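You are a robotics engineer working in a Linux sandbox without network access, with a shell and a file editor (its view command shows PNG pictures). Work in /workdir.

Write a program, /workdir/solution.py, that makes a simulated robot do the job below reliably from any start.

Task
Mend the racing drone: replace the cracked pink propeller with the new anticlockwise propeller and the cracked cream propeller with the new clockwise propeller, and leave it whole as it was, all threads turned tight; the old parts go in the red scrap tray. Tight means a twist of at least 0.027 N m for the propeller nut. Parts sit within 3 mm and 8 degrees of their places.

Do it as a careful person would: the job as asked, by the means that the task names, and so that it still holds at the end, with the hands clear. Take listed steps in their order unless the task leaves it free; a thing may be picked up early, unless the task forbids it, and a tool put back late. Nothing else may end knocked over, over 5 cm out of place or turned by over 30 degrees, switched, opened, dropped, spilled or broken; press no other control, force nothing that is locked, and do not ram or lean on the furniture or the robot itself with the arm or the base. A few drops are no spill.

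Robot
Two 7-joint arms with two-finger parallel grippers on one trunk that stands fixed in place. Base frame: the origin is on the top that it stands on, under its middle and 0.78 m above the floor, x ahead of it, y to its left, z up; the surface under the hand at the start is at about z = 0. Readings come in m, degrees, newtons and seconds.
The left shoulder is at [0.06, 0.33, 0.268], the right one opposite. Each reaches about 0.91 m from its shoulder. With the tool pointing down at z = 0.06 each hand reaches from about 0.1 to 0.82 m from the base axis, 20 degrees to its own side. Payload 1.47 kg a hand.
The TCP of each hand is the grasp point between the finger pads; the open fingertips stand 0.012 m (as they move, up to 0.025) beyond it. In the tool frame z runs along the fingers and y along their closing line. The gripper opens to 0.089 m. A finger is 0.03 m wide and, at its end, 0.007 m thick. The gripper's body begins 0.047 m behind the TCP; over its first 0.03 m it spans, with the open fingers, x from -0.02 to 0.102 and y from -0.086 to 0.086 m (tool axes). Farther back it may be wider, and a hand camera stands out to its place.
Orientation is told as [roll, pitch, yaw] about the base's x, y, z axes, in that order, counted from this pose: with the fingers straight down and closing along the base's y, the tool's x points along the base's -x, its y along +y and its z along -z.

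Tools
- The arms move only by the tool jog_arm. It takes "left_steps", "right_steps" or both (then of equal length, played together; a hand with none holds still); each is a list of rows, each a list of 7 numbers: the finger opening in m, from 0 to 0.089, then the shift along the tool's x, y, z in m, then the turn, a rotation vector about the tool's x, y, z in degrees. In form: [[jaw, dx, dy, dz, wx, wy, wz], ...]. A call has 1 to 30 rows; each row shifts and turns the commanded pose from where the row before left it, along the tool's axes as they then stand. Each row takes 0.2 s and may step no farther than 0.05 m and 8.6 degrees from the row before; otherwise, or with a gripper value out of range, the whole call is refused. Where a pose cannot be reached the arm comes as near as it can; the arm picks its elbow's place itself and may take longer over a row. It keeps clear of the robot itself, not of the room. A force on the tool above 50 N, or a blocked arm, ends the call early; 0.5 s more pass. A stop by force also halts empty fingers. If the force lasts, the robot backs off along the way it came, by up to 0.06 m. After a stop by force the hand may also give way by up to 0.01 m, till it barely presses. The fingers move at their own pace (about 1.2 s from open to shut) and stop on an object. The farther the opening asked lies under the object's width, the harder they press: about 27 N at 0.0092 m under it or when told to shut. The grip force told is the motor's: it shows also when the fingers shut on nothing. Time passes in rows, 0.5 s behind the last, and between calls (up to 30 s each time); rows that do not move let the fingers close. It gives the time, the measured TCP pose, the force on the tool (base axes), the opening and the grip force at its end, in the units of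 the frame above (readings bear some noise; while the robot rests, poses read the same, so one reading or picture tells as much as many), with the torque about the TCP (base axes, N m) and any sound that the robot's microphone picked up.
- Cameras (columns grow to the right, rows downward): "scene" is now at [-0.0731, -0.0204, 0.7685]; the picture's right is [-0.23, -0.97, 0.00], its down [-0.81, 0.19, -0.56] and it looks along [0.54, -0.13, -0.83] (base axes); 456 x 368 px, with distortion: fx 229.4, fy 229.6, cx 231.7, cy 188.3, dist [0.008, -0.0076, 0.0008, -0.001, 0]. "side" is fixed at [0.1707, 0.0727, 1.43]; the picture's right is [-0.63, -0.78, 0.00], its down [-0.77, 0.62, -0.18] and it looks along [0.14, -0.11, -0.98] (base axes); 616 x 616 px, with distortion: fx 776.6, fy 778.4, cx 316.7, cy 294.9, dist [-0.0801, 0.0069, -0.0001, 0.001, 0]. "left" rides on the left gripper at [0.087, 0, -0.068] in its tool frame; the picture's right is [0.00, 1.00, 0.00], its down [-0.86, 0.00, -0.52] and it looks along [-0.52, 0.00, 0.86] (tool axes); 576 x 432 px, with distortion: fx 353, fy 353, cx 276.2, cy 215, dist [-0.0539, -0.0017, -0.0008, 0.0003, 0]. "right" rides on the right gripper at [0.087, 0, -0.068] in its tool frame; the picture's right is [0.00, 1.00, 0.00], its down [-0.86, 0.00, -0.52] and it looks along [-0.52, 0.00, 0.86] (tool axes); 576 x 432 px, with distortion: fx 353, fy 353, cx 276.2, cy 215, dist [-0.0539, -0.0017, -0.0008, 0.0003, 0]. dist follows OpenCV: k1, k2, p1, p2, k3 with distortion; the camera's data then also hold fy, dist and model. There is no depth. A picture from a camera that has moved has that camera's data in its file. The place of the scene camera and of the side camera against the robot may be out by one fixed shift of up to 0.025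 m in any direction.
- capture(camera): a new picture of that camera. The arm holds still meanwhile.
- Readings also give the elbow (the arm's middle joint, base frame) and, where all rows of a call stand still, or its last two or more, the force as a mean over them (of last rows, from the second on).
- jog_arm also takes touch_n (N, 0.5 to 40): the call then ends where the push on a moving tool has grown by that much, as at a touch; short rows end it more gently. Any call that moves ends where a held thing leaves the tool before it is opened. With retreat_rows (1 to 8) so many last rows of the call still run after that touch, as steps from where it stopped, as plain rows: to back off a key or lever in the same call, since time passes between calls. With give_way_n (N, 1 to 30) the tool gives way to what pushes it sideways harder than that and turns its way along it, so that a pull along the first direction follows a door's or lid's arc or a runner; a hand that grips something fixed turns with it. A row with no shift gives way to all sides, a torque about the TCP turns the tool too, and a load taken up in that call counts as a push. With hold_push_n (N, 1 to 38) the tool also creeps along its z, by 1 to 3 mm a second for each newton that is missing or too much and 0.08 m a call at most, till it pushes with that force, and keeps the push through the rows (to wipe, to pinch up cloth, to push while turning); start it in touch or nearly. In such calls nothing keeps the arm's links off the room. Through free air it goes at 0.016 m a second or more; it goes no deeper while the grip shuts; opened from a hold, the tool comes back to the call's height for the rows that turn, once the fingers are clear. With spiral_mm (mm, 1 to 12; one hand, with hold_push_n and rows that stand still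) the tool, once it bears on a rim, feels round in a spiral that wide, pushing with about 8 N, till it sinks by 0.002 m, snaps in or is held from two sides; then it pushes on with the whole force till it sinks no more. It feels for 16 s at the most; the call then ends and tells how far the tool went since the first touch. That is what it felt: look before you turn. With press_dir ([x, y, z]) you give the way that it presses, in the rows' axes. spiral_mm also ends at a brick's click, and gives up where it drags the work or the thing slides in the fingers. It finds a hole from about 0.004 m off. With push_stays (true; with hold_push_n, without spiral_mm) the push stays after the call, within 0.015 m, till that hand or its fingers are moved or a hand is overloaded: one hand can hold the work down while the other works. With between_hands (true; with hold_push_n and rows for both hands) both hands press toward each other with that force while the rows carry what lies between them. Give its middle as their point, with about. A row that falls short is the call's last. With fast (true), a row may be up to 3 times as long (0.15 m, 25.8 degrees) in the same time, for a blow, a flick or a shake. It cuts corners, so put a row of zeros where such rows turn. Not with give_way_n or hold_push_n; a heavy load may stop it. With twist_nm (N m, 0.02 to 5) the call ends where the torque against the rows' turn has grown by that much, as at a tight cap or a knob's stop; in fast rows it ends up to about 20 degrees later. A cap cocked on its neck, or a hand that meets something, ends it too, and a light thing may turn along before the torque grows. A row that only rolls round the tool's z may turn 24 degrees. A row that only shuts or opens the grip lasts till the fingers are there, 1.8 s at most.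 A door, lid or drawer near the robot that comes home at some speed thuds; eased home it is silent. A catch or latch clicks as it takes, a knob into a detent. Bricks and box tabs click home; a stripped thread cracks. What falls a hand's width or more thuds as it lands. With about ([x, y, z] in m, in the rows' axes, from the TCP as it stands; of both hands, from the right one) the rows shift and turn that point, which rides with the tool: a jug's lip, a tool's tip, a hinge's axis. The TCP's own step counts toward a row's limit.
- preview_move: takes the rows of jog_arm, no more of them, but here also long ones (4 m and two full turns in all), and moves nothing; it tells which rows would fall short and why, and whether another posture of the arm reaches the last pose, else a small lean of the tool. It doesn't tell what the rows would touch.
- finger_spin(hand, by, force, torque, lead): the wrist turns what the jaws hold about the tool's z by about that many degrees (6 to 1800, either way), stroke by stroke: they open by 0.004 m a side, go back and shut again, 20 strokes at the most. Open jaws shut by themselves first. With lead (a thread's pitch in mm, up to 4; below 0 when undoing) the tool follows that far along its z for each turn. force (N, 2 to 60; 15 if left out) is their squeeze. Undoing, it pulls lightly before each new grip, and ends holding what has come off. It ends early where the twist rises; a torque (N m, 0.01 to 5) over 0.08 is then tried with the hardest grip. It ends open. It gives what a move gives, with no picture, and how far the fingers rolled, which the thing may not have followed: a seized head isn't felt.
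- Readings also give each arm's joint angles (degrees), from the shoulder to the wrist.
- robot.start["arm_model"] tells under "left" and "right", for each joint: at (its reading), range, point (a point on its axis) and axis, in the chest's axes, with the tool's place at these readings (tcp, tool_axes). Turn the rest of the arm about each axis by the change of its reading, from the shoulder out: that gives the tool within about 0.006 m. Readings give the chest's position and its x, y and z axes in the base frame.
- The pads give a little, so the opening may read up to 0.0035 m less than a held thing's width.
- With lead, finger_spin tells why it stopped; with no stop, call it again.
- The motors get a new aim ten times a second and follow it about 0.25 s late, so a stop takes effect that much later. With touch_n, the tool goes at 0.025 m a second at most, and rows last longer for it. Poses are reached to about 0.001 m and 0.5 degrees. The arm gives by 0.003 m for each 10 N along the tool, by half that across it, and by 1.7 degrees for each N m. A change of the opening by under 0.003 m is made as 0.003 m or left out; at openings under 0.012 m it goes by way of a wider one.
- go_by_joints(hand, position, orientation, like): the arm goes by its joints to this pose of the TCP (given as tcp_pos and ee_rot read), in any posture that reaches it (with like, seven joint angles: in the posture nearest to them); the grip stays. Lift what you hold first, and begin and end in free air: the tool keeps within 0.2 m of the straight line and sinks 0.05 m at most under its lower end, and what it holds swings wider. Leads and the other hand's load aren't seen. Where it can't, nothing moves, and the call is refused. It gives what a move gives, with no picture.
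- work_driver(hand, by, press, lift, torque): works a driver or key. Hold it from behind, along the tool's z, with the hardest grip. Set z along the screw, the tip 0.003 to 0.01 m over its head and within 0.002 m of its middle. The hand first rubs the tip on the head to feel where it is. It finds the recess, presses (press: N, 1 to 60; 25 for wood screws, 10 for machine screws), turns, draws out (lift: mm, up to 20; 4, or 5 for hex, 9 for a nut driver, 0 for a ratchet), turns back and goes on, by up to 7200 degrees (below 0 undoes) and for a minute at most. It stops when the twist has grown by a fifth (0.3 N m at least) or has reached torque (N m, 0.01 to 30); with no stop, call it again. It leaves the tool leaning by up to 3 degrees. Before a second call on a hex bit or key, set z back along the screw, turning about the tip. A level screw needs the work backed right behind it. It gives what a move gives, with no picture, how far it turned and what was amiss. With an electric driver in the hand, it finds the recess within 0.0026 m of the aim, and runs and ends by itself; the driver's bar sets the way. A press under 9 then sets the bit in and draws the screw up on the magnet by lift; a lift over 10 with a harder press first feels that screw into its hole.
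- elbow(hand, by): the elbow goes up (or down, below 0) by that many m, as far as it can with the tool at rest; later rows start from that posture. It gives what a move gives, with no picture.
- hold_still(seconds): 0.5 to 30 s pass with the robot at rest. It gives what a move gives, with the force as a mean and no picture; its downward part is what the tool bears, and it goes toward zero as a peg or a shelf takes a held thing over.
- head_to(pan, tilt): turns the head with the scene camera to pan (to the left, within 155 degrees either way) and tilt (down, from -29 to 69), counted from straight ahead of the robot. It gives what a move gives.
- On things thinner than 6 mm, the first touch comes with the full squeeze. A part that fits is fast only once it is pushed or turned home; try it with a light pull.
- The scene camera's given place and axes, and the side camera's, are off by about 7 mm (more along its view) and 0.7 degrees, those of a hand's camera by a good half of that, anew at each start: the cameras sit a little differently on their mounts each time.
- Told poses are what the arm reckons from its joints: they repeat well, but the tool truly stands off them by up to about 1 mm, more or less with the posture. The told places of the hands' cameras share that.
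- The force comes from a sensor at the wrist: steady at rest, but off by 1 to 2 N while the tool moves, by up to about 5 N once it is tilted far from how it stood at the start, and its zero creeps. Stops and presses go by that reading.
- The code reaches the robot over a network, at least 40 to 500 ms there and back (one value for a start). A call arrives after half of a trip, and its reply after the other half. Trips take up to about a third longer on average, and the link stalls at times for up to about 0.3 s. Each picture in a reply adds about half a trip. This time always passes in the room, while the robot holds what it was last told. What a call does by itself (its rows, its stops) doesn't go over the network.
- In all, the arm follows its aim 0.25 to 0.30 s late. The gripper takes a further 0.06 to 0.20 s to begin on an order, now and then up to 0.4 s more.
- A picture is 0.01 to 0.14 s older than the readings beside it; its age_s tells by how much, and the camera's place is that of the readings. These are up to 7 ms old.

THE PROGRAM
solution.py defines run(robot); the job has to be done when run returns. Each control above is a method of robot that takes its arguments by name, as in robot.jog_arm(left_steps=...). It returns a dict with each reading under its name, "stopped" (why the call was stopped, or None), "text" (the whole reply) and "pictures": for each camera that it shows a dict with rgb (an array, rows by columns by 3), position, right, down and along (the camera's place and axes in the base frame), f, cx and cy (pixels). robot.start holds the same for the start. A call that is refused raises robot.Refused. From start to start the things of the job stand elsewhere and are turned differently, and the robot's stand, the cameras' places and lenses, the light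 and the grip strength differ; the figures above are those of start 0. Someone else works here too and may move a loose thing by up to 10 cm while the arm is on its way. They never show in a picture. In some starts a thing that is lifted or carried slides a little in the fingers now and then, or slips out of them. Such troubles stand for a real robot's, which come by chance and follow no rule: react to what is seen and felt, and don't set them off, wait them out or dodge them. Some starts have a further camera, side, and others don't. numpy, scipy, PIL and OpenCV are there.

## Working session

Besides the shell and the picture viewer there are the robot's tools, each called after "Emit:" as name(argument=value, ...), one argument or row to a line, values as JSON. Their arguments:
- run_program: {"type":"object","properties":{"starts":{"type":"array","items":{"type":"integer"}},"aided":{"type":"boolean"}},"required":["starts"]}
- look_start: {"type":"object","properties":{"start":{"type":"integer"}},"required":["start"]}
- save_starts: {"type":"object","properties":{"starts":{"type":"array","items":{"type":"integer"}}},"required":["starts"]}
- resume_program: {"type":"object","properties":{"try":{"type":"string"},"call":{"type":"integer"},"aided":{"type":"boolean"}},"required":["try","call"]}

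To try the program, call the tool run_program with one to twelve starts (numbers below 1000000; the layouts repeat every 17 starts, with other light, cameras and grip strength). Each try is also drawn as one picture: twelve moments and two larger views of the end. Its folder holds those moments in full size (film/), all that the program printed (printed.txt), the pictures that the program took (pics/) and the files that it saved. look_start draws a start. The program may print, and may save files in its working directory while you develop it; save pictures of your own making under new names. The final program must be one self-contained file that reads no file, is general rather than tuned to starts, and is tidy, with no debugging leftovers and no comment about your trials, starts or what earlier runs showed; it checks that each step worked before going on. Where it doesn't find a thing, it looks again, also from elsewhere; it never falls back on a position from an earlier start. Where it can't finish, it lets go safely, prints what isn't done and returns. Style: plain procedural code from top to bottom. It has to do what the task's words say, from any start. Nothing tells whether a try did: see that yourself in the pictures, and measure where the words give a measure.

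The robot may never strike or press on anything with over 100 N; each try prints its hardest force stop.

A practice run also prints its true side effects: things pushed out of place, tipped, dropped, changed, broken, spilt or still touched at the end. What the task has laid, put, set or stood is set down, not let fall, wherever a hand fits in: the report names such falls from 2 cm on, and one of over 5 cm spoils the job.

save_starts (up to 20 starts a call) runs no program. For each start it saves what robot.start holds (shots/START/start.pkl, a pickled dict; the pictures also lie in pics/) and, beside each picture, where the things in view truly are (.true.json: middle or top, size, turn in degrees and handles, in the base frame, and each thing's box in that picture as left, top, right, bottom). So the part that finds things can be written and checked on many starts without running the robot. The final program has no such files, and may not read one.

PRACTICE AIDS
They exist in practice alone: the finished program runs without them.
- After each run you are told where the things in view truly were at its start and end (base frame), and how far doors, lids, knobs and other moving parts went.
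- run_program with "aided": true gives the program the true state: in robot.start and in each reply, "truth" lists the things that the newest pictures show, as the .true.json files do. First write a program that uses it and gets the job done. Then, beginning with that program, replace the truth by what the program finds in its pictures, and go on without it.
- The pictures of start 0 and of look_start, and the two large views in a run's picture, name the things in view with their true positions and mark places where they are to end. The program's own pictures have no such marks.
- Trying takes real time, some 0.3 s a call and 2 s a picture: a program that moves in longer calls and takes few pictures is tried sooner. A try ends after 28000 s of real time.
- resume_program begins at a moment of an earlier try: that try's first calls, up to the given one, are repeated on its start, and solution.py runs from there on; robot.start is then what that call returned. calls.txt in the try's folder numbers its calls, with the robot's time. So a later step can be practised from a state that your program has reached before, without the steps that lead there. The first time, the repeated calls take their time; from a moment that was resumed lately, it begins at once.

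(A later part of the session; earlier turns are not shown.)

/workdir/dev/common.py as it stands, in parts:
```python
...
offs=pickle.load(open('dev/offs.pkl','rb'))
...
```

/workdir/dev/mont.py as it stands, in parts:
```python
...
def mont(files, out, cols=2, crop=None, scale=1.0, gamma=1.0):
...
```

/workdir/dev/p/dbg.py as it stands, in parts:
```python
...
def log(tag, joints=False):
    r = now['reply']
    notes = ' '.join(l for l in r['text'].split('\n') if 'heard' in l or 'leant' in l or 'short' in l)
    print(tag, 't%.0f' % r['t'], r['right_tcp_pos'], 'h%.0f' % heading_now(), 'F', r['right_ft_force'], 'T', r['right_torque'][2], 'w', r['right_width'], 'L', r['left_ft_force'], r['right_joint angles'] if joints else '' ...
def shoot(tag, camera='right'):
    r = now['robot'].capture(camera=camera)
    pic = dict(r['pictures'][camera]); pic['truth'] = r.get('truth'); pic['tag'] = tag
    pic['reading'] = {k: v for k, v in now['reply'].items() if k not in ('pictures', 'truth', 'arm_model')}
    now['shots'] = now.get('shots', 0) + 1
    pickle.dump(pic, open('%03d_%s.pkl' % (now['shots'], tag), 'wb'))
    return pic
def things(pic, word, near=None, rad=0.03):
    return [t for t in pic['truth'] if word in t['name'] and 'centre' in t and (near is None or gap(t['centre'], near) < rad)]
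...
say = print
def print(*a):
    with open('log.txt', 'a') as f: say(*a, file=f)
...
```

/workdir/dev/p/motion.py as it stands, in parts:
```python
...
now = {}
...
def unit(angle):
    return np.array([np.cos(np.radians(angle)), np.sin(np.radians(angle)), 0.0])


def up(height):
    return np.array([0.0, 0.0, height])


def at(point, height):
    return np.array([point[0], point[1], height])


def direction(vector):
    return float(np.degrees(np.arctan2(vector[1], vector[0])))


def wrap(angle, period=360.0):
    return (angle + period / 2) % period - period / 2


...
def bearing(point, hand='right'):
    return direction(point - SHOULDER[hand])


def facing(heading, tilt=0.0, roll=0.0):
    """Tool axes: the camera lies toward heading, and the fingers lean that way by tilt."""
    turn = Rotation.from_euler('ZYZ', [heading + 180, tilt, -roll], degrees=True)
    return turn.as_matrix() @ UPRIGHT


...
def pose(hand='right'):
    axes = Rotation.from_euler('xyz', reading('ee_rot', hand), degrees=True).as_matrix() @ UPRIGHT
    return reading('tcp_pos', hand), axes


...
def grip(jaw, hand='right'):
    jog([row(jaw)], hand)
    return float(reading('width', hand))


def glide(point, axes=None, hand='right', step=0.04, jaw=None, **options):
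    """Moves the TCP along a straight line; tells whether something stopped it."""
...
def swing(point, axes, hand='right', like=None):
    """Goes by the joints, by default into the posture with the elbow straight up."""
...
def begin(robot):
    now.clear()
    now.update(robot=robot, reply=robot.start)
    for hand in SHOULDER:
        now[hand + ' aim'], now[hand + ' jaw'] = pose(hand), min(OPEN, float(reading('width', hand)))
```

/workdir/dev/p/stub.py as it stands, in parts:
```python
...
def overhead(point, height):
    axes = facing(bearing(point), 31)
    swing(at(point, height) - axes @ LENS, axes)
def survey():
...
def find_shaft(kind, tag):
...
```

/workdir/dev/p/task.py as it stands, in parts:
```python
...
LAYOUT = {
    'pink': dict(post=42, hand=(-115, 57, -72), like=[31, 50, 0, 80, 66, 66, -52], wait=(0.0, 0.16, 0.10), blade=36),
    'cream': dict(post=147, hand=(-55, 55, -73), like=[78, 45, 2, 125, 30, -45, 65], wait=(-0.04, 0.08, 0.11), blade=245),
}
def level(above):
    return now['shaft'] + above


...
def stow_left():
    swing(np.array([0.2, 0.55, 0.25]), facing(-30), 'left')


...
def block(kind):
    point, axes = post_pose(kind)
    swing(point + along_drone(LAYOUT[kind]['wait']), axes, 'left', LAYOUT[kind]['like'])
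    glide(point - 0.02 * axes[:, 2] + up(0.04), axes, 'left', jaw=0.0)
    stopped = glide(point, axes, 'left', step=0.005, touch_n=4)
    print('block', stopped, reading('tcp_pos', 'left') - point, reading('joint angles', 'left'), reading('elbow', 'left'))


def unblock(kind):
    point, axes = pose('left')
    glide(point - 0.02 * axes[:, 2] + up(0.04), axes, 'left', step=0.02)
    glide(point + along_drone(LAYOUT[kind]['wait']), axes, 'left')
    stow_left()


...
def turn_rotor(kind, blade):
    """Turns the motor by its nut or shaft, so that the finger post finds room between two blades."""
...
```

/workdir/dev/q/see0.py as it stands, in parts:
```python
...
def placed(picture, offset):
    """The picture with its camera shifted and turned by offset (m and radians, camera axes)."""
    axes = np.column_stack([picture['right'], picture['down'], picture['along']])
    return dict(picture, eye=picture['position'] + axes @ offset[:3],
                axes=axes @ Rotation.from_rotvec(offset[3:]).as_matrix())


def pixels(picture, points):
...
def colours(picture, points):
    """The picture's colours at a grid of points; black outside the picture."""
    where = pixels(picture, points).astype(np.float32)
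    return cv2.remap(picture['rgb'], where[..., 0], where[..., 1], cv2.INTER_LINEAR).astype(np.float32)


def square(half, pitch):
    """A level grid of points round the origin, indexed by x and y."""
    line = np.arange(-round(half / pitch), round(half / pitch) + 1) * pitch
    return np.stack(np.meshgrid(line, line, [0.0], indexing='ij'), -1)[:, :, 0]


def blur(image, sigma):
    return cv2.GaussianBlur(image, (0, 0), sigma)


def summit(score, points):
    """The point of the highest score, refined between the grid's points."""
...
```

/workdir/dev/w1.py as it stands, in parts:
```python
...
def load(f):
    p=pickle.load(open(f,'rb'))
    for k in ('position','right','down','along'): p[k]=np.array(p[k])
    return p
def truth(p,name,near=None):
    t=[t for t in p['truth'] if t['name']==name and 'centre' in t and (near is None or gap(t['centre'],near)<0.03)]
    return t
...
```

View /workdir/view/m.png

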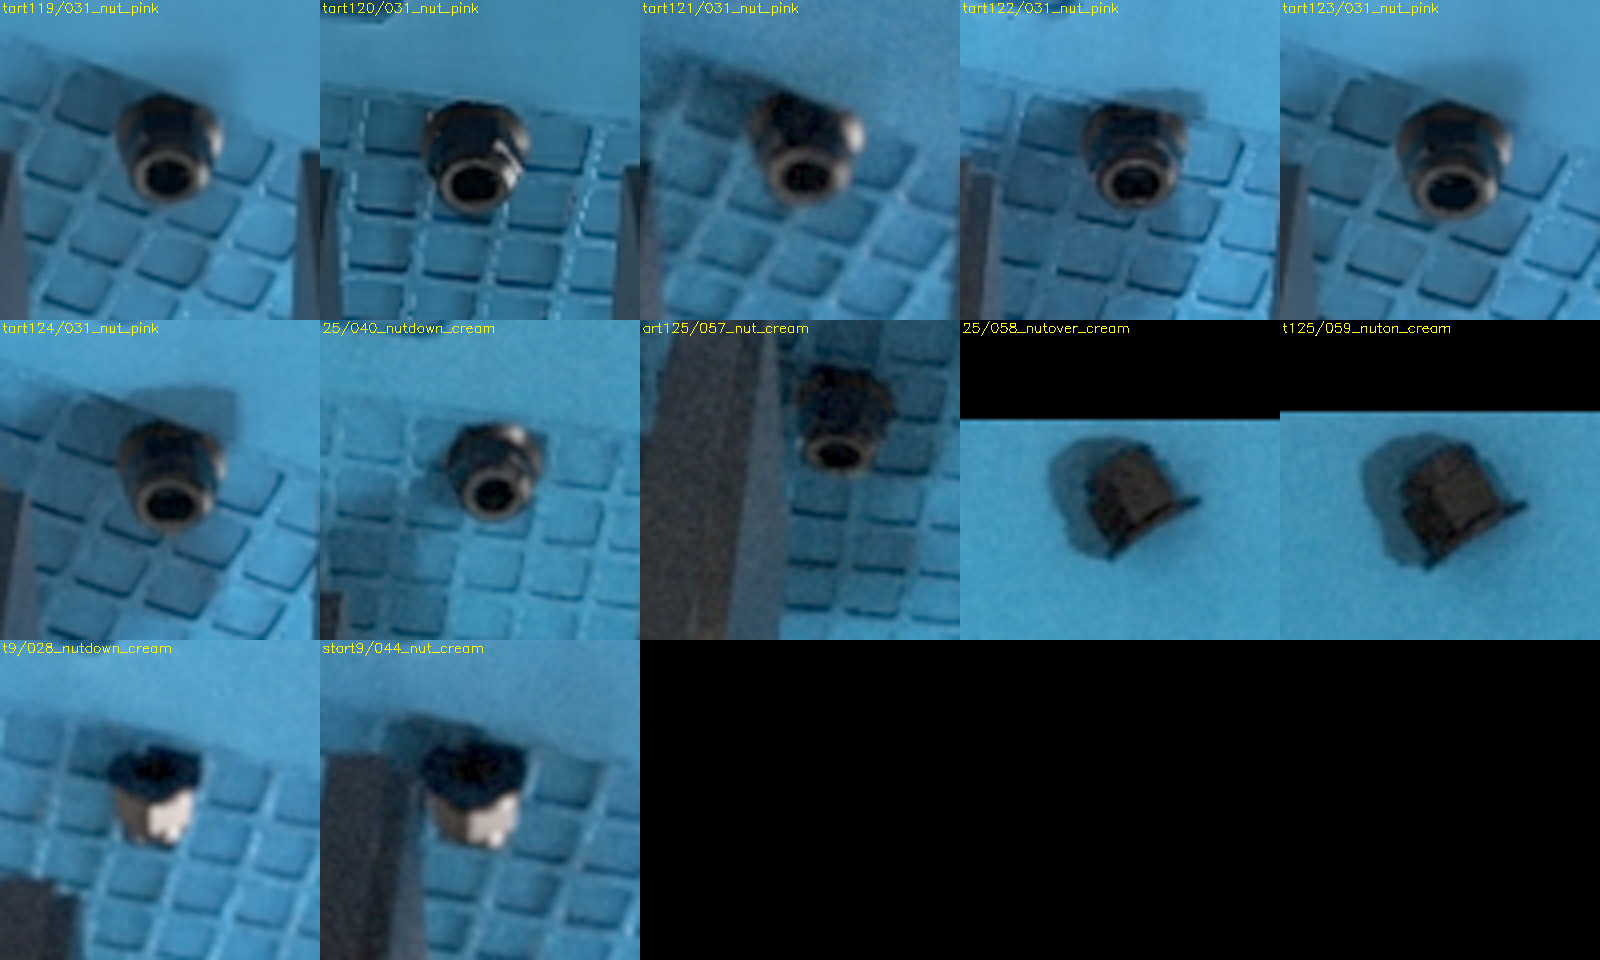

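```bash
cd /workdir && cat > dev/q/see2.py <<'EOF'


def nut_shape(view, axis, pitch, size):
    """The outline that a nut with this axis has on the level of its middle, seen along view."""
    across = np.cross(axis, unit(direction(axis) + 90))
    angle = np.linspace(0, 2 * np.pi, 24)[:, None]
    ring = np.cos(angle) * across + np.sin(angle) * np.cross(axis, across)
    shape = np.zeros((2 * size + 1, 2 * size + 1), np.uint8)
    for part in NUT_PARTS:
        points = np.vstack([radius * ring + height * axis for radius, height in part])
        flat = (points - points[:, 2:] * view / view[2])[:, 1::-1] / pitch + size
        cv2.fillConvexPoly(shape, cv2.convexHull(np.int32(16 * flat)), 255, cv2.LINE_AA, 4)
    return shape.astype(np.float32) / 255


def find_nut(pictures, guess, reach):
    """Middle, axis (toward its top) and score of a nut on the blue mat, by its outline in all pictures."""
    pitch = 0.0003 if reach < 0.03 else 0.0008
    size, band = round(0.014 / pitch), np.ones((2 * round(0.002 / pitch) + 1,) * 2)
    points = at(guess, MAT + 0.004) + square(reach + size * pitch, pitch)
    masks = []
    for picture in pictures:
        red, green, blue = np.moveaxis(colours(picture, points), -1, 0)
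        masks.append(np.clip(2.3 - 5 * blur(blue - red, 0.7) / max(np.percentile(blue - red, 70), 20), 0, 1))
    best = (guess, up(1), -1.0)
    for axis in [up(1), up(-1)] + [unit(angle) for angle in range(0, 360, 10 if reach < 0.03 else 90)]:
        score = 0
        for picture, mask in zip(pictures, masks):
            shape = nut_shape(picture['eye'] - at(guess, MAT + 0.004), axis, pitch, size)
            kernel = (2 * shape - cv2.dilate(shape, band)) / shape.sum()
            score = score + cv2.matchTemplate(mask, kernel, cv2.TM_CCORR) / len(pictures)
        if score.max() > best[2]:
            best = (summit(score, points[size:-size, size:-size]), axis, float(score.max()))
    return best
EOF
cat >> dev/common.py <<'EOF'
MAT=0.003
NUT_PARTS = (((0.0058, -0.0037), (0.0058, -0.003)), ((0.0044, -0.003), (0.0044, 0.0018), (0.0037, 0.0037)))
exec(open('dev/q/see2.py').read())
EOF
cat > dev/x3.py <<'EOF'
exec(open('dev/common.py').read())
ims=[]
fs=sorted(glob.glob('runs/036_start*/*_nut_*.pkl'))+sorted(glob.glob('runs/036_start125/*_nut*cream.pkl'))+glob.glob('runs/034_start9/028*.pkl')+glob.glob('runs/034_start9/044*.pkl')
for f in fs:
    p=placed(load(f),offs.get(f.rsplit('/',1)[0],np.zeros(6)))
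    ts=[t for t in truth(p,'propeller nut') if t['centre'][2]<0.02]
    if not ts: continue
    t=ts[0]; g=np.array(t['centre']); t0=time.time()
    c,a,s=find_nut([p],g+[.002,.001,0],0.012)
    print(f[-28:],t.get('yaw'),t.get('tilt'),np.round((c-g)*1e3,1),np.round(a,1),round(direction(a)),'%.2f %.1fs'%(s,time.time()-t0))
    pts=at(c,MAT+.004)+square(0.0141,0.0003); im=colours(p,pts).astype(np.uint8)
    r,gg,b=np.moveaxis(im.astype(np.float32),-1,0); m=np.clip(2.3 - 5 * blur(b - r, 0.7) / np.percentile(b - r, 70), 0, 1)
    sh=nut_shape(p['eye']-c,a,0.0003,47)
    im=cv2.resize(np.hstack([im[:,:,::-1],np.uint8(255*np.dstack([m,m,sh]))]),None,fx=1.6,fy=1.6); ims.append(im)
mont(ims,'view/m.png',5)
EOF
python dev/x3.py
```

```text
36_start119/031_nut_pink.pkl -66.0 0 [ 1.6 -2.3  0. ] [ 0.9 -0.3  0. ] -20 0.81 0.1s
6_start119/055_nut_cream.pkl -6.0 17 [-0.5 -0.3 -1. ] [-0.3  0.9  0. ] 110 0.82 0.1s
36_start120/031_nut_pink.pkl -21.0 0 [ 2.2 -1.3  0. ] [ 0.9 -0.5  0. ] -30 0.85 0.1s
6_start120/057_nut_cream.pkl -20.0 0 [ 2.  -1.5  0. ] [ 0.9 -0.5  0. ] -30 0.85 0.1s
36_start121/031_nut_pink.pkl -65.0 0 [ 1.8 -1.8  0. ] [ 0.9 -0.3  0. ] -20 0.79 0.1s
6_start121/055_nut_cream.pkl -6.0 19 [ 2.1 -1.2 -1. ] [ 0.9 -0.3  0. ] -20 0.79 0.1s
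36_start122/031_nut_pink.pkl -14.0 0 [-0.5  0.1  0. ] [-0.3  0.9  0. ] 110 0.80 0.0s
36_start123/031_nut_pink.pkl -64.0 0 [-0.9  0.7  0. ] [-0.5  0.9  0. ] 120 0.83 0.0s
6_start123/055_nut_cream.pkl -65.0 18 [-0.9  2.1 -1. ] [-0.3  0.9  0. ] 110 0.83 0.1s
36_start124/031_nut_pink.pkl -65.0 0 [-0.2  0.2  0. ] [-0.5  0.9  0. ] 120 0.77 0.0s
6_start124/055_nut_cream.pkl 118.0 0 [ 0.4 -0.8  0. ] [-0.3  0.9  0. ] 110 0.81 0.1s
36_start125/033_nut_pink.pkl -20.0 0 [-1.1 -0.   0. ] [-0.3  0.9  0. ] 110 0.78 0.1s
6_start125/057_nut_cream.pkl -22.0 32 [-2.4 -9.8 -1. ] [ 0.6 -0.8  0. ] -50 0.74 0.1s
36_start126/031_nut_pink.pkl -72.0 0 [ 0.7 -0.7  0. ] [ 0.9 -0.5  0. ] -30 0.81 0.0s
6_start126/059_nut_cream.pkl -74.0 15 [-0.5  1.6 -1. ] [-0.2  1.   0. ] 100 0.86 0.0s
36_start127/035_nut_pink.pkl -57.0 0 [-0.3  0.5  0. ] [-0.5  0.9  0. ] 120 0.78 0.1s
6_start127/059_nut_cream.pkl -57.0 0 [-0.   0.7  0. ] [ 1.  -0.2  0. ] -10 0.74 0.0s
art125/040_nutdown_cream.pkl -19.0 0 [ 0.1 -1.9  0. ] [ 0.9 -0.3  0. ] -20 0.83 0.1s
6_start125/057_nut_cream.pkl -22.0 32 [-2.4 -9.8 -1. ] [ 0.6 -0.8  0. ] -50 0.74 0.0s
art125/058_nutover_cream.pkl 82.0 90 [-0.4  1.   0. ] [ 1.  -0.2  0. ] -10 0.68 0.0s
start125/059_nuton_cream.pkl 82.0 90 [-0.4  1.2  0. ] [ 1.  -0.2  0. ] -10 0.71 0.0s
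start9/028_nutdown_cream.pkl 12.0 90 [1.4 0.2 0. ] [-0.3  0.9  0. ] 110 0.80 0.0s
034_start9/044_nut_cream.pkl 12.0 90 [ 1.4 -0.7  0. ] [-0.5  0.9  0. ] 120 0.68 0.1s
```

View /workdir/view/m.png

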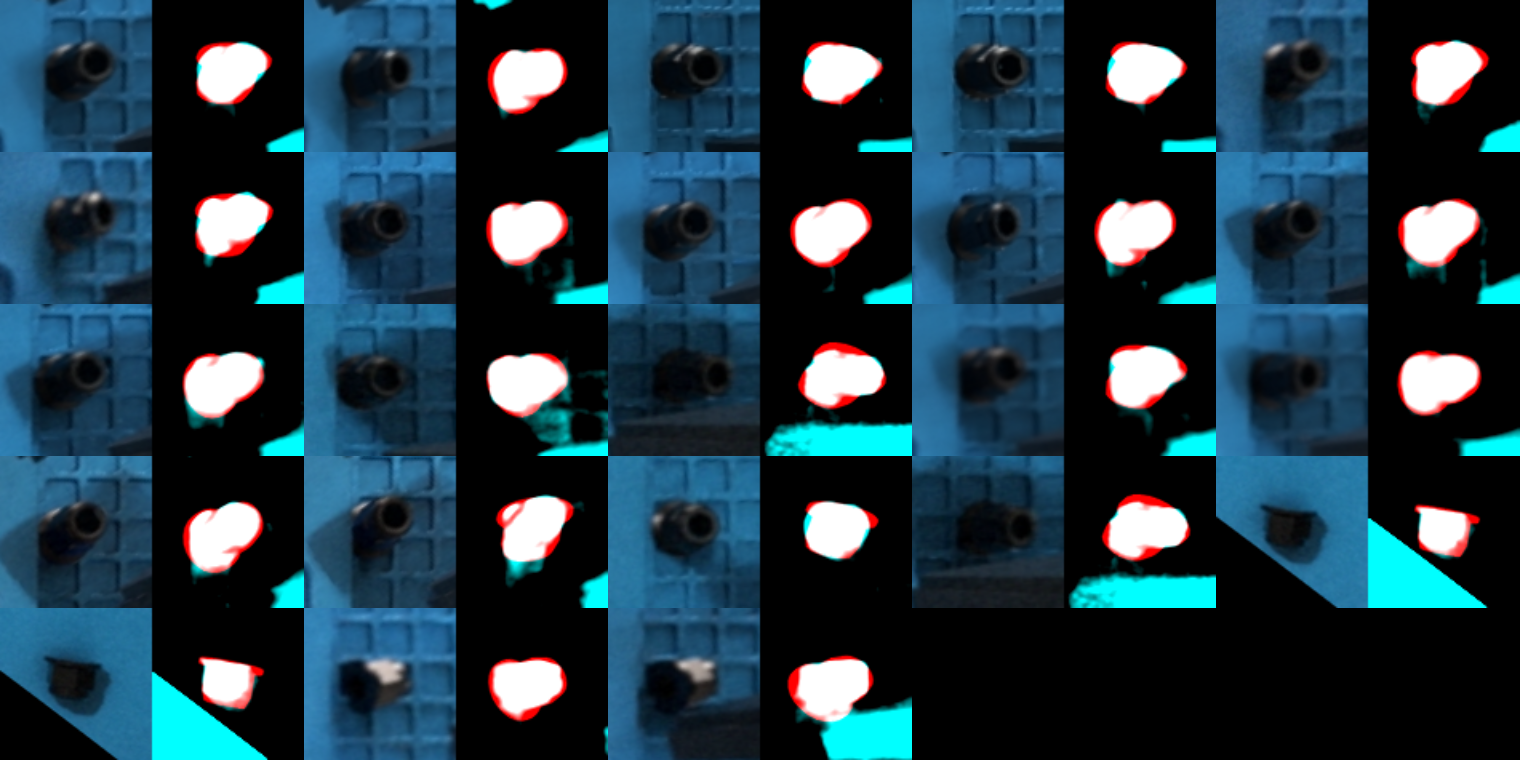

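```bash
cd /workdir && sed -n 68,100p runs/036_start119/calls.txt | cut -c1-150; python - <<'EOF'
import pickle
s=pickle.load(open('shots/0/start.pkl','rb'))
print([ (j['range']) for j in s['arm_model']['right']['joints']] if 'joints' in s['arm_model']['right'] else s['arm_model']['right'])
EOF
```

```text
68 163.9 s jog_arm
69 164.2 s capture
70 165.8 s jog_arm
71 167.4 s jog_arm
72 169.8 s go_by_joints
73 170.0 s capture
74 171.3 s jog_arm
75 176.0 s go_by_joints
76 177.6 s jog_arm
77 177.9 s capture
78 179.2 s jog_arm
79 182.6 s jog_arm
80 184.7 s jog_arm
81 186.4 s jog_arm
82 189.8 s jog_arm
83 190.0 s capture
84 191.7 s jog_arm
85 195.6 s jog_arm
86 195.9 s capture
87 197.6 s jog_arm
88 201.7 s jog_arm
89 203.0 s jog_arm
90 204.4 s jog_arm
91 204.6 s capture
92 206.9 s go_by_joints
93 207.2 s capture
94 209.3 s go_by_joints
95 210.6 s jog_arm
96 210.8 s capture
97 212.1 s jog_arm
98 215.5 s jog_arm
99 217.4 s jog_arm
100 219.9 s jog_arm
{'at': [-59.91, -25.05, 30.44, 124.22, 12.63, 78.06, 145.46], 'range': [[-175.0, 175.0], [-116.0, 118.0], [-175.0, 175.0], [-3.0, 181.0], [-175.0, 175.0], [-95.0, 178.0], [-175.0, 175.0]], 'point': [[0.06, -0.33, 0.0], [0.06, -0.33, 0.0], [-0.0022, -0.2227, 0.2655], [0.0414, -0.2448, 0.2846], [0.3399, -0.4298, 0.2875], [0.3399, -0.4298, 0.2875], [0.4024, -0.4729, 0.1904]], 'axis': [[0.0, 0.0, 1.0], [0.8652, 0.5013, 0.0], [-0.2123, 0.3664, 0.9059], [0.5159, 0.8293, -0.2145], [0.8056, -0.5549, -0.2076], [0.5671, 0.8236, -0.0007], [-0.001, -0.0001, -1.0]], 'slides': [False, False, False, False, False, False, False], 'tcp': [0.4022, -0.4729, 0.0406], 'tool_axes': [[-1.0, 0.0002, 0.001], [0.0002, 1.0, -0.0001], [-0.001, -0.0001, -1.0]]}
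```

```bash
cd /workdir && cat > dev/e30.py <<'EOF'

def nut_truth(pic, near):
    t = [t for t in things(pic, 'propeller nut', near, 0.08) if t['centre'][2] < 0.02]
    return t[0] if t else None

def views(k, c):
    b = bearing(c)
    for h in (-135, -45, 45):
        axes = facing(b + h)
        swing(at(c, 0.075) - 0.01 * axes[:, 0], axes)
        pic = shoot('n%d_%d' % (k, h))
    t = nut_truth(pic, c); print('nut', k, t['centre'], t['yaw'], t['tilt'])
    overhead(c + [0.02, -0.02, 0], 0.22); shoot('n%d_over' % k)
    return t

def work(robot):
    begin(robot)
    grip(0.03)
    spot = np.array([0.410, -0.300, 0]); c = np.array([0.412, -0.335, 0])
    glide(at(c, 0.09))
    heading = -66
    for k in range(7):
        axes = facing(heading)
        swing(at(c, 0.09), axes)
        point = at(c, 0.0285) + 0.0115 * axes[:, 0]
        glide(point + up(0.012), axes, jaw=0.02)
        glide(point, axes, step=0.002, touch_n=1.5); log('down')
        grip(0.004); log('picked')
        held = axes.T @ (at(c, 0.007) - pose()[0]); print('held', held)
        glide(pose()[0] + up(0.04), step=0.01)
        shoot('held%d' % k)
        axes = facing(90, 60)
        point = at(spot, 0.0085) - axes @ held
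        glide(at(point, 0.07), facing(bearing(spot)), step=0.02)
        glide(at(point, 0.07), facing(90), step=0.02)
        glide(point + up(0.03), axes, step=0.02); log('tilted', True)
        glide(point + up(0.008), axes, step=0.01)
        glide(point - up(0.003), axes, step=0.001, touch_n=1.5); log('touch'); print('   rel', pose()[0] - point)
        shoot('tilted%d' % k, 'scene')
        grip(0.024); log('open')
        glide(pose()[0] + up(0.03), step=0.01)
        glide(at(spot, 0.09), facing(90))
        t = views(k, spot)
        c = at(t['centre'], 0)
        if t['tilt'] > 45 and t['tilt'] < 135:
            heading = t['yaw'] + 90
            flipped = k in (0, 1, 4)
            heading = -90 + wrap(heading + 90, 180) + (180 if k in (0, 4) else 0)
        else:
            heading = -66
        print('next heading', heading)

def run(robot):
    try:
        work(robot)
    except Exception as e:
        import traceback
        print(traceback.format_exc())
        say('FAILED', repr(e))
EOF
cat dev/p/motion.py dev/p/dbg.py dev/p/stub.py dev/e30.py > solution.py
```

```text
(no output)
```

Emit:
resume_program(
  try="036_start119",
  call=73,
  aided=true,
)

```text
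start 119: the program ran to its end; ended at 467 s after 163 calls; force stops 0; side effects: none; picture: runs/037_start119/film.png
truly, at the start (base frame, m): clockwise propeller middle [0.461, -0.05, 0.035], turned -90.0 degrees; anticlockwise propeller middle [0.52, 0.27, 0.024], turned -70.0 degrees; anticlockwise propeller middle [0.332, -0.046, 0.035], turned -90.0 degrees; clockwise propeller middle [0.561, 0.146, 0.024], turned -70.0 degrees; propeller nut middle [0.472, -0.056, 0.041], turned -90.0 degrees; propeller nut middle [0.473, -0.234, 0.041], turned -90.0 degrees; cracked pink propeller middle [0.483, -0.238, 0.035], turned -90.0 degrees; cracked cream propeller middle [0.346, -0.228, 0.035], turned -90.0 degrees; red scrap tray top [0.295, -0.505, 0.004], turned -90.0 degrees; battery connector middle [0.415, -0.11, 0.055], turned to 67.1 degrees (shut 0.0, open 82.0); rear right motor middle [0.472, -0.056, 0.022], turned to -0.0 degrees (shut 0.0, open 360.0); first screw box lid middle [0.555, 0.012, 0.01], turned to -0.0 degrees (shut 0.0, open 150.0); second screw box lid middle [0.555, -0.028, 0.01], turned to -0.0 degrees (shut 0.0, open 150.0); third screw box lid middle [0.555, -0.069, 0.01], turned to -0.0 degrees (shut 0.0, open 150.0); front right motor middle [0.336, -0.058, 0.022], turned to -0.0 degrees (shut 0.0, open 360.0); racing drone middle [0.403, -0.147, 0.047], turned -90.0 degrees
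truly, at the end (base frame, m): clockwise propeller middle [0.461, -0.05, 0.035], turned -89.0 degrees; anticlockwise propeller middle [0.52, 0.27, 0.024], turned -70.0 degrees; anticlockwise propeller middle [0.332, -0.047, 0.035], turned -89.0 degrees; clockwise propeller middle [0.561, 0.146, 0.024], turned -70.0 degrees; propeller nut middle [0.471, -0.056, 0.041], turned -89.0 degrees; propeller nut middle [0.407, -0.303, 0.007], turned 180.0 degrees; propeller nut middle [0.34, -0.238, 0.041], turned -89.0 degrees; cracked pink propeller middle [0.485, -0.236, 0.035], turned -76.0 degrees; cracked cream propeller middle [0.347, -0.229, 0.035], turned -89.0 degrees; red scrap tray top [0.295, -0.505, 0.004], turned -90.0 degrees; front left motor middle [0.34, -0.238, 0.022], turned to 0.0 degrees (shut 0.0, open 360.0); rear left motor middle [0.474, -0.234, 0.022], turned to 13.9 degrees (shut 0.0, open 360.0); racing drone middle [0.403, -0.147, 0.047], turned -89.0 degrees; silicone repair mat middle [0.433, -0.166, 0.004], turned -90.0 degrees; battery connector middle [0.415, -0.11, 0.055], turned to 67.1 degrees (shut 0.0, open 82.0); red scrap tray middle [0.295, -0.505, 0.013], turned -90.0 degrees
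truly, parts that move: battery connector turns from 0 (shut) to 82 (open) degrees: 67.1 at the start, 67.1 to 67.1 on the way, 67.1 at the end; rear right motor turns from 0 (shut) to 360 (open) degrees: -0 at the start, -0 to -0 on the way, -0 at the end; first screw box lid turns from 0 (shut) to 150 (open) degrees: -0 at the start, -0 to -0 on the way, -0 at the end; second screw box lid turns from 0 (shut) to 150 (open) degrees: -0 at the start, -0 to -0 on the way, -0 at the end; third screw box lid turns from 0 (shut) to 150 (open) degrees: -0 at the start, -0 to -0 on the way, -0 at the end; front right motor turns from 0 (shut) to 360 (open) degrees: -0 at the start, -0 to -0 on the way, -0 at the end; front left motor turns from 0 (shut) to 360 (open) degrees: -0 at the start, -0 to -0 on the way, 0 at the end; rear left motor turns from 0 (shut) to 360 (open) degrees: -0 at the start, -24.6 to 15.2 on the way, 13.9 at the end
```

```bash
cd /workdir && cut -c1-200 runs/037_start119/log.txt; cat > dev/x4.py <<'EOF'
exec(open('dev/common.py').read())
ims=[]
for f in sorted(glob.glob('runs/037_start119/*_n[0-9]_*.pkl')):
    p=placed(load(f),offs['runs/036_start119'])
    t=[t for t in truth(p,'propeller nut') if t['centre'][2]<0.02][0]
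    u,v=pixels(p,np.array(t['centre'])).astype(int)
    im=cv2.copyMakeBorder(p['rgb'],30,30,30,30,0)[v:v+60,u:u+60,::-1]
    im=cv2.resize(im,None,fx=3,fy=3,interpolation=cv2.INTER_CUBIC); im=(255*(im/255.)**0.7).astype(np.uint8)
    cv2.putText(im,f.split('/')[-1][4:-4],(2,12),0,0.45,(0,255,255),1); ims.append(im)
mont(ims,'view/m.png',8)
EOF
python dev/x4.py
```

```text
down t178 [0.4167, -0.3455, 0.0302] h-66 F [-0.1, -0.4, 0.7] T -0.01 w 0.0203 L [0.2, -0.2, 0.0]  stopped in row 6 (right hand): the force on the tool changed by as muc 
picked t179 [0.4166, -0.3454, 0.0301] h-66 F [0.0, -0.3, 0.1] T -0.01 w 0.0081 L [0.2, -0.1, 0.0]   
held [-1.13718613e-02 -2.77519828e-05  2.31000000e-02]
tilted t189 [0.4103, -0.3152, 0.0601] h90 F [0.2, -0.9, -0.8] T 0.05 w 0.0081 L [0.1, -0.1, 0.0] [-9.1, 21.1, -18.3, 135.4, 58.1, 77.5, -160.6]  
touch t193 [0.4099, -0.3141, 0.0305] h90 F [0.6, 0.0, 0.4] T 0.06 w 0.0081 L [0.1, -0.1, -0.1]  stopped in row 9 (right hand): the force on the tool changed by as muc 
   rel [-0.00012775  0.00021926  0.00060168]
open t195 [0.4098, -0.3141, 0.0305] h90 F [0.6, -0.1, -0.2] T 0.07 w 0.0244 L [0.1, -0.1, 0.0]   
nut 0 [0.408, -0.303, 0.007] -180.0 90
next heading 90.0
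down t219 [0.4081, -0.2918, 0.0288] h90 F [-0.3, -0.2, 0.0] T 0.0 w 0.0203 L [0.1, -0.2, -0.2]   
picked t220 [0.4079, -0.2918, 0.0287] h90 F [-0.3, -0.2, 0.1] T 0.0 w 0.0093 L [0.0, -0.2, -0.2]   
held [-1.12e-02  1.00e-04  2.17e-02]
tilted t231 [0.4106, -0.3134, 0.0591] h90 F [0.3, -0.4, -0.7] T 0.04 w 0.0093 L [0.0, -0.3, -0.1] [-10.7, 21.4, -16.3, 135.0, 57.5, 77.3, -160.0]  
touch t235 [0.4093, -0.3127, 0.0284] h90 F [0.3, -0.3, 0.1] T 0.06 w 0.0093 L [0.0, -0.3, -0.1]  stopped in row 11 (right hand): the force on the tool changed by as mu 
   rel [-0.0006      0.00049275 -0.00064948]
open t237 [0.4094, -0.3128, 0.0285] h90 F [0.7, -0.5, -0.2] T 0.03 w 0.0241 L [0.0, -0.3, -0.1]   
nut 1 [0.41, -0.302, 0.007] -120.0 180
next heading -66
down t262 [0.4144, -0.3128, 0.0287] h-66 F [0.4, -0.4, 0.2] T 0.0 w 0.0203 L [0.0, -0.3, 0.0]   
picked t263 [0.4143, -0.3128, 0.0287] h-66 F [0.3, -0.1, 0.1] T 0.0 w 0.0081 L [0.0, -0.2, 0.0]   
held [-0.01161526 -0.00046451  0.0217    ]
tilted t274 [0.4112, -0.3131, 0.0594] h90 F [0.1, -0.2, -0.8] T 0.02 w 0.0081 L [0.1, -0.3, 0.0] [-8.6, 21.4, -18.4, 135.1, 58.2, 77.7, -160.3]  
touch t278 [0.4109, -0.3132, 0.0299] h90 F [0.4, -0.1, 0.0] T 0.06 w 0.0081 L [0.1, -0.2, 0.0]  stopped in row 10 (right hand): the force on the tool changed by as mu 
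   rel [ 0.00043549 -0.00021488  0.00049089]
open t279 [0.4109, -0.3132, 0.0298] h90 F [0.4, -0.3, -0.6] T 0.06 w 0.0244 L [0.1, -0.3, 0.0]   
nut 2 [0.409, -0.304, 0.007] 1.0 90
next heading -89.0
down t304 [0.4094, -0.3157, 0.0284] h-89 F [-0.1, 0.2, -0.4] T 0.0 w 0.0203 L [0.1, -0.2, -0.1]   
picked t306 [0.4093, -0.3156, 0.0283] h-89 F [0.2, 0.0, -0.4] T 0.0 w 0.0093 L [0.1, -0.3, -0.2]   
held [-1.16034690e-02  9.75063939e-05  2.13000000e-02]
tilted t316 [0.4106, -0.3129, 0.0591] h90 F [0.1, -0.1, 0.0] T 0.01 w 0.0093 L [0.1, -0.2, -0.2] [-11.9, 21.0, -15.0, 135.3, 57.5, 76.6, -159.7]  
touch t320 [0.4102, -0.3124, 0.0293] h90 F [-0.2, -0.3, 0.2] T -0.03 w 0.0093 L [0.1, -0.3, -0.2]  stopped in row 11 (right hand): the force on the tool changed by as mu 
   rel [0.00029751 0.00024461 0.0001011 ]
open t322 [0.4101, -0.3124, 0.0293] h90 F [-0.2, -0.1, -0.2] T -0.03 w 0.0241 L [0.2, -0.2, -0.2]   
nut 3 [0.41, -0.303, 0.007] -121.0 180
next heading -66
down t347 [0.4147, -0.3139, 0.0287] h-66 F [0.4, -0.1, 0.2] T 0.0 w 0.02 L [0.0, -0.4, -0.3]   
picked t348 [0.4148, -0.3139, 0.0288] h-66 F [0.3, 0.1, 0.1] T -0.01 w 0.0081 L [0.0, -0.4, -0.2]   
held [-1.19099814e-02 -4.84112128e-05  2.18000000e-02]
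tilted t358 [0.4105, -0.3126, 0.0593] h90 F [0.2, 0.0, -0.3] T 0.02 w 0.0081 L [-0.1, -0.4, -0.2] [-8.3, 21.4, -18.7, 135.3, 58.4, 77.6, -160.7]  
touch t362 [0.4102, -0.3131, 0.0305] h90 F [0.4, -0.3, 0.0] T 0.06 w 0.0081 L [0.0, -0.5, -0.3]  stopped in row 9 (right hand): the force on the tool changed by as muc 
   rel [ 0.00015159 -0.00017564  0.00078565]
open t364 [0.4102, -0.313, 0.0304] h90 F [0.5, -0.2, -0.4] T 0.07 w 0.0244 L [0.0, -0.5, -0.3]   
nut 4 [0.408, -0.303, 0.007] 0.0 90
next heading 90.0
down t387 [0.4082, -0.2909, 0.0284] h90 F [0.0, -0.1, 0.2] T 0.0 w 0.0203 L [0.1, -0.5, -0.4]   
picked t389 [0.4081, -0.2909, 0.0284] h90 F [0.0, -0.1, 0.3] T 0.0 w 0.0093 L [0.0, -0.4, -0.4]   
held [-0.0121 -0.0001  0.0214]
tilted t400 [0.4093, -0.3123, 0.0592] h90 F [0.5, -0.5, -0.5] T 0.07 w 0.0093 L [0.0, -0.5, -0.4] [-10.7, 20.8, -16.3, 135.9, 58.1, 76.7, -160.4]  
touch t405 [0.411, -0.3119, 0.0295] h90 F [0.2, -0.5, 0.2] T 0.07 w 0.0093 L [0.0, -0.4, -0.3]  stopped in row 11 (right hand): the force on the tool changed by as mu 
   rel [ 0.0009      0.00058294 -0.00017891]
open t407 [0.411, -0.3119, 0.0294] h90 F [0.6, -0.3, -0.3] T 0.08 w 0.0241 L [0.1, -0.4, -0.4]   
nut 5 [0.411, -0.302, 0.007] -60.0 0
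next heading -66
down t431 [0.4156, -0.3126, 0.0284] h-66 F [0.3, -0.1, 0.0] T 0.0 w 0.02 L [0.0, -0.4, -0.3]   
picked t433 [0.4158, -0.3124, 0.0286] h-66 F [-0.1, -0.3, 0.3] T 0.01 w 0.0081 L [0.0, -0.5, -0.3]   
held [-0.01145321  0.00015496  0.0216    ]
tilted t443 [0.4102, -0.3131, 0.0595] h90 F [0.8, -0.1, 0.0] T 0.09 w 0.0081 L [0.1, -0.5, -0.4] [-6.7, 21.7, -20.5, 135.1, 58.7, 78.5, -160.8]  
touch t447 [0.4092, -0.313, 0.0295] h90 F [0.4, -0.1, 0.3] T 0.04 w 0.0081 L [0.0, -0.5, -0.4]  stopped in row 10 (right hand): the force on the tool changed by as mu 
   rel [-6.45042891e-04 -2.04556014e-05  2.81230358e-04]
open t449 [0.4092, -0.313, 0.0295] h90 F [0.3, -0.2, -0.4] T 0.04 w 0.0244 L [0.1, -0.4, -0.4]   
nut 6 [0.407, -0.303, 0.007] 180.0 90
next heading -90.0
```

View /workdir/view/m.png

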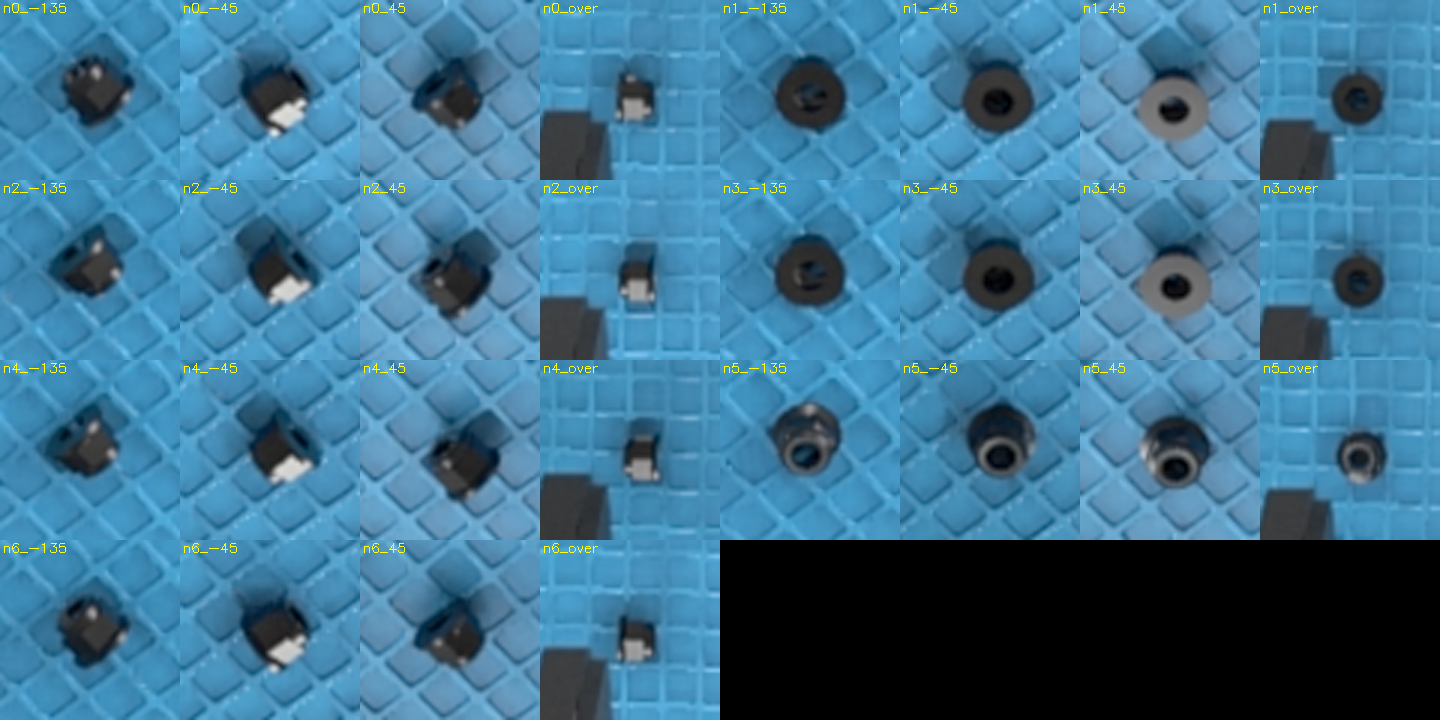

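```bash
cd /workdir && cat > dev/x5.py <<'EOF'
exec(open('dev/common.py').read())
from scipy.optimize import minimize
AX={0:unit(-90),1:up(-1),2:unit(90),3:up(-1),4:unit(90),5:up(1),6:unit(-90)}
sets=[]
for k in range(7):
    ps=[placed(load(f),offs['runs/036_start119']) for f in sorted(glob.glob('runs/037_start119/*_n%d_*5.pkl'%k))]
    t=[t for t in truth(ps[0],'propeller nut') if t['centre'][2]<0.02][0]
    sets.append((ps,np.array(t['centre']),AX[k]))
for f in sorted(glob.glob('runs/036_start*/*_nut_pink.pkl'))[:4]:
    p=placed(load(f),offs[f.rsplit('/',1)[0]]); t=[t for t in truth(p,'propeller nut') if t['centre'][2]<0.02][0]
    sets.append(([p],np.array(t['centre']),up(1)))
pitch=0.0003; size=47; band=np.ones((15,15))
def masks(ps,g,a=2.3,b=5):
    points = at(g, MAT + 0.004) + square(0.004 + size * pitch, pitch); out=[]
    for p in ps:
        red, green, blue = np.moveaxis(colours(p, points), -1, 0)
        out.append(np.clip(a - b * blur(blue - red, 0.7) / max(np.percentile(blue - red, 70), 20), 0, 1))
    return out
def sc(ps,ms,g,axis):
    s=0
    for p,m in zip(ps,ms):
        sh=nut_shape(p['eye']-at(g,MAT+.004),axis,pitch,size)
        s=s+cv2.matchTemplate(m,(2*sh-cv2.dilate(sh,band))/sh.sum(),cv2.TM_CCORR)/len(ps)
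    return s.max()
for a,b in ((2.3,5),(2.8,5)):
    M=[masks(ps,g,a,b) for ps,g,_ in sets]
    def setp(x):
        global NUT_PARTS
        x=x*1e-3
        NUT_PARTS=(((x[0],x[1]),(x[0],x[1]+0.0005)),((x[2],x[1]+.0005),(x[2],x[3]),(x[4],x[5])))
    def f(x):
        setp(x); return -np.mean([sc(ps,m,g,ax) for (ps,g,ax),m in zip(sets,M)])
    r=minimize(f,[5.2,-3.7,4.1,1.8,3.4,3.7],method='Powell',options=dict(xtol=0.03,ftol=1e-3,maxfev=250)); setp(r.x); print(a,b,np.round(r.x,2),r.fun)
    for (ps,g,ax),m in zip(sets,M):
        for sub in ([(0,1),(1,2),(0,1,2)] if len(ps)>1 else [(0,)]):
            P=[ps[i] for i in sub]; mm=[m[i] for i in sub]
            side=[sc(P,mm,g,unit(an)) for an in range(0,360,10)]; k=int(np.argmax(side))
            print(np.round(ax),sub,'up %.3f down %.3f side %.3f at %d, opposite %.3f'%(sc(P,mm,g,up(1)),sc(P,mm,g,up(-1)),side[k],wrap(10*k),max(side[(k+j)%36] for j in range(6,31))))
EOF
python dev/x5.py
```

```text
2.3 5 [ 5.1  -3.23  4.21  1.05  3.29  3.26] -0.8553966
[ 0. -1.  0.] (0, 1) up 0.760 down 0.769 side 0.874 at -90, opposite 0.821
[ 0. -1.  0.] (1, 2) up 0.701 down 0.748 side 0.815 at -90, opposite 0.791
[ 0. -1.  0.] (0, 1, 2) up 0.694 down 0.734 side 0.834 at -90, opposite 0.795
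[ 0.  0. -1.] (0, 1) up 0.651 down 0.915 side 0.728 at -10, opposite 0.727
[ 0.  0. -1.] (1, 2) up 0.630 down 0.903 side 0.702 at -180, opposite 0.693
[ 0.  0. -1.] (0, 1, 2) up 0.539 down 0.905 side 0.670 at 90, opposite 0.669
[0. 1. 0.] (0, 1) up 0.665 down 0.654 side 0.754 at 90, opposite 0.751
[0. 1. 0.] (1, 2) up 0.699 down 0.730 side 0.761 at 90, opposite 0.745
[0. 1. 0.] (0, 1, 2) up 0.666 down 0.693 side 0.763 at 90, opposite 0.748
[ 0.  0. -1.] (0, 1) up 0.671 down 0.914 side 0.752 at -10, opposite 0.749
[ 0.  0. -1.] (1, 2) up 0.634 down 0.897 side 0.692 at -180, opposite 0.684
[ 0.  0. -1.] (0, 1, 2) up 0.562 down 0.908 side 0.685 at -170, opposite 0.683
[0. 1. 0.] (0, 1) up 0.662 down 0.697 side 0.775 at 90, opposite 0.774
[0. 1. 0.] (1, 2) up 0.652 down 0.758 side 0.768 at 80, opposite 0.761
[0. 1. 0.] (0, 1, 2) up 0.634 down 0.719 side 0.768 at 90, opposite 0.763
[0. 0. 1.] (0, 1) up 0.914 down 0.661 side 0.777 at -90, opposite 0.775
[0. 0. 1.] (1, 2) up 0.914 down 0.637 side 0.746 at -110, opposite 0.740
[0. 0. 1.] (0, 1, 2) up 0.905 down 0.561 side 0.723 at -90, opposite 0.710
[ 0. -1.  0.] (0, 1) up 0.776 down 0.750 side 0.879 at -90, opposite 0.823
[ 0. -1.  0.] (1, 2) up 0.716 down 0.739 side 0.816 at -90, opposite 0.798
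[ 0. -1.  0.] (0, 1, 2) up 0.708 down 0.721 side 0.836 at -90, opposite 0.797
[0. 0. 1.] (0,) up 0.913 down 0.808 side 0.912 at 110, opposite 0.849
[0. 0. 1.] (0,) up 0.921 down 0.794 side 0.912 at 100, opposite 0.853
[0. 0. 1.] (0,) up 0.835 down 0.745 side 0.847 at -30, opposite 0.846
[0. 0. 1.] (0,) up 0.821 down 0.739 side 0.824 at 110, opposite 0.753
2.8 5 [ 5.4  -3.04  4.67  0.75  3.47  3.67] -0.8351788
[ 0. -1.  0.] (0, 1) up 0.803 down 0.771 side 0.875 at -90, opposite 0.828
[ 0. -1.  0.] (1, 2) up 0.765 down 0.778 side 0.838 at -90, opposite 0.816
[ 0. -1.  0.] (0, 1, 2) up 0.760 down 0.752 side 0.854 at -90, opposite 0.821
[ 0.  0. -1.] (0, 1) up 0.701 down 0.904 side 0.743 at -10, opposite 0.740
[ 0.  0. -1.] (1, 2) up 0.660 down 0.885 side 0.700 at -170, opposite 0.696
[ 0.  0. -1.] (0, 1, 2) up 0.587 down 0.896 side 0.684 at -170, opposite 0.684
[0. 1. 0.] (0, 1) up 0.722 down 0.677 side 0.798 at 90, opposite 0.759
[0. 1. 0.] (1, 2) up 0.750 down 0.737 side 0.766 at 90, opposite 0.758
[0. 1. 0.] (0, 1, 2) up 0.729 down 0.704 side 0.788 at 90, opposite 0.753
[ 0.  0. -1.] (0, 1) up 0.718 down 0.904 side 0.764 at -10, opposite 0.759
[ 0.  0. -1.] (1, 2) up 0.654 down 0.877 side 0.688 at -80, opposite 0.686
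[ 0.  0. -1.] (0, 1, 2) up 0.605 down 0.894 side 0.692 at -170, opposite 0.692
[0. 1. 0.] (0, 1) up 0.718 down 0.723 side 0.820 at 90, opposite 0.788
[0. 1. 0.] (1, 2) up 0.714 down 0.776 side 0.783 at 90, opposite 0.767
[0. 1. 0.] (0, 1, 2) up 0.708 down 0.738 side 0.806 at 90, opposite 0.777
[0. 0. 1.] (0, 1) up 0.901 down 0.685 side 0.796 at -90, opposite 0.786
[0. 0. 1.] (1, 2) up 0.908 down 0.671 side 0.772 at -100, opposite 0.755
[0. 0. 1.] (0, 1, 2) up 0.899 down 0.599 side 0.750 at -90, opposite 0.726
[ 0. -1.  0.] (0, 1) up 0.815 down 0.750 side 0.875 at -90, opposite 0.821
[ 0. -1.  0.] (1, 2) up 0.768 down 0.759 side 0.837 at -90, opposite 0.803
[ 0. -1.  0.] (0, 1, 2) up 0.763 down 0.730 side 0.856 at -90, opposite 0.812
[0. 0. 1.] (0,) up 0.857 down 0.783 side 0.852 at 110, opposite 0.805
[0. 0. 1.] (0,) up 0.897 down 0.779 side 0.893 at 100, opposite 0.841
[0. 0. 1.] (0,) up 0.786 down 0.720 side 0.797 at -30, opposite 0.793
[0. 0. 1.] (0,) up 0.654 down 0.596 side 0.651 at 110, opposite 0.610
```

```bash
cd /workdir && python - <<'EOF'
import json,glob
for n in range(17):
    out={}
    for f in glob.glob('shots/%d/pics/*.true.json'%n)+glob.glob('shots/%d/*.true.json'%n):
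        d=json.load(open(f)); d=d if isinstance(d,list) else d.get('things',d)
        for t in d:
            if t['name'] in ('cracked cream propeller',) and 'centre' in t: out['c']=t['centre'][:2]
            if t['name']=='anticlockwise propeller' and 'centre' in t and t['centre'][2]<0.03: out['p']=(t['centre'][:2],t['yaw'])
    print(n,out)
EOF
cat > dev/e31.py <<'EOF'

def work(robot):
    begin(robot)
    stow_left()
    survey()
    for kind in ('cream', 'pink'):
        middle = bearing(now[kind]) - 95
        swing(at(now[kind], level(0.08)), facing(middle))
        glide(at(now[kind], level(0.043)), jaw=0.03)
        blade = find_shaft(kind, 'before')
        turn_rotor(kind, blade)
        waits = [(-0.04, 0.08, 0.11), (-0.04, 0.13, 0.11), (-0.02, 0.18, 0.11), (0.0, 0.10, 0.13)] if kind == 'cream' else [(0, 0.16, 0.10), (0, 0.22, 0.10)]
        for wait in waits:
            LAYOUT[kind]['wait'] = wait
            print(kind, wait)
            try:
                block(kind)
            except robot.Refused as e:
                print('   refused', str(e)[:150]); continue
            try:
                unblock(kind)
            except robot.Refused as e:
                print('   refused back', str(e)[:150]); return
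        glide(at(now[kind], level(0.08)))

def run(robot):
    try:
        work(robot)
    except Exception as e:
        import traceback
        print(traceback.format_exc())
        say('FAILED', repr(e))
EOF
python - <<'EOF'
t=open('/workdir/dev/p/task.py').read().split('def run(robot)')[0]
open('/workdir/solution.py','w').write(''.join(open('/workdir/dev/p/'+f).read() for f in ('motion.py','dbg.py','stub.py'))+t+open('/workdir/dev/e31.py').read())
EOF
```

```text
0 {'p': ([0.52, 0.27], -70.0), 'c': [0.346, -0.228]}
1 {'p': ([0.552, 0.17], -73.0), 'c': [0.346, -0.328]}
2 {'p': ([0.51, 0.273], -68.0), 'c': [0.346, -0.228]}
3 {'p': ([0.504, 0.221], -103.0), 'c': [0.296, -0.278]}
4 {'p': ([0.429, 0.264], -87.0), 'c': [0.296, -0.228]}
5 {'p': ([0.514, 0.279], -64.0), 'c': [0.346, -0.228]}
6 {'p': ([0.5, 0.169], -90.0), 'c': [0.346, -0.328]}
7 {'p': ([0.527, 0.221], -100.0), 'c': [0.346, -0.278]}
8 {'p': ([0.485, 0.321], -102.0), 'c': [0.296, -0.178]}
9 {'p': ([0.553, 0.236], -87.0), 'c': [0.346, -0.278]}
10 {'p': ([0.508, 0.272], -59.0), 'c': [0.346, -0.228]}
11 {'p': ([0.506, 0.226], -85.0), 'c': [0.346, -0.278]}
12 {'p': ([0.554, 0.169], -102.0), 'c': [0.346, -0.328]}
13 {'p': ([0.486, 0.276], -81.0), 'c': [0.346, -0.228]}
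14 {'p': ([0.479, 0.174], -63.0), 'c': [0.296, -0.328]}
15 {'p': ([0.548, 0.231], -90.0), 'c': [0.346, -0.278]}
16 {'p': ([0.451, 0.123], -70.0), 'c': [0.296, -0.378]}
```

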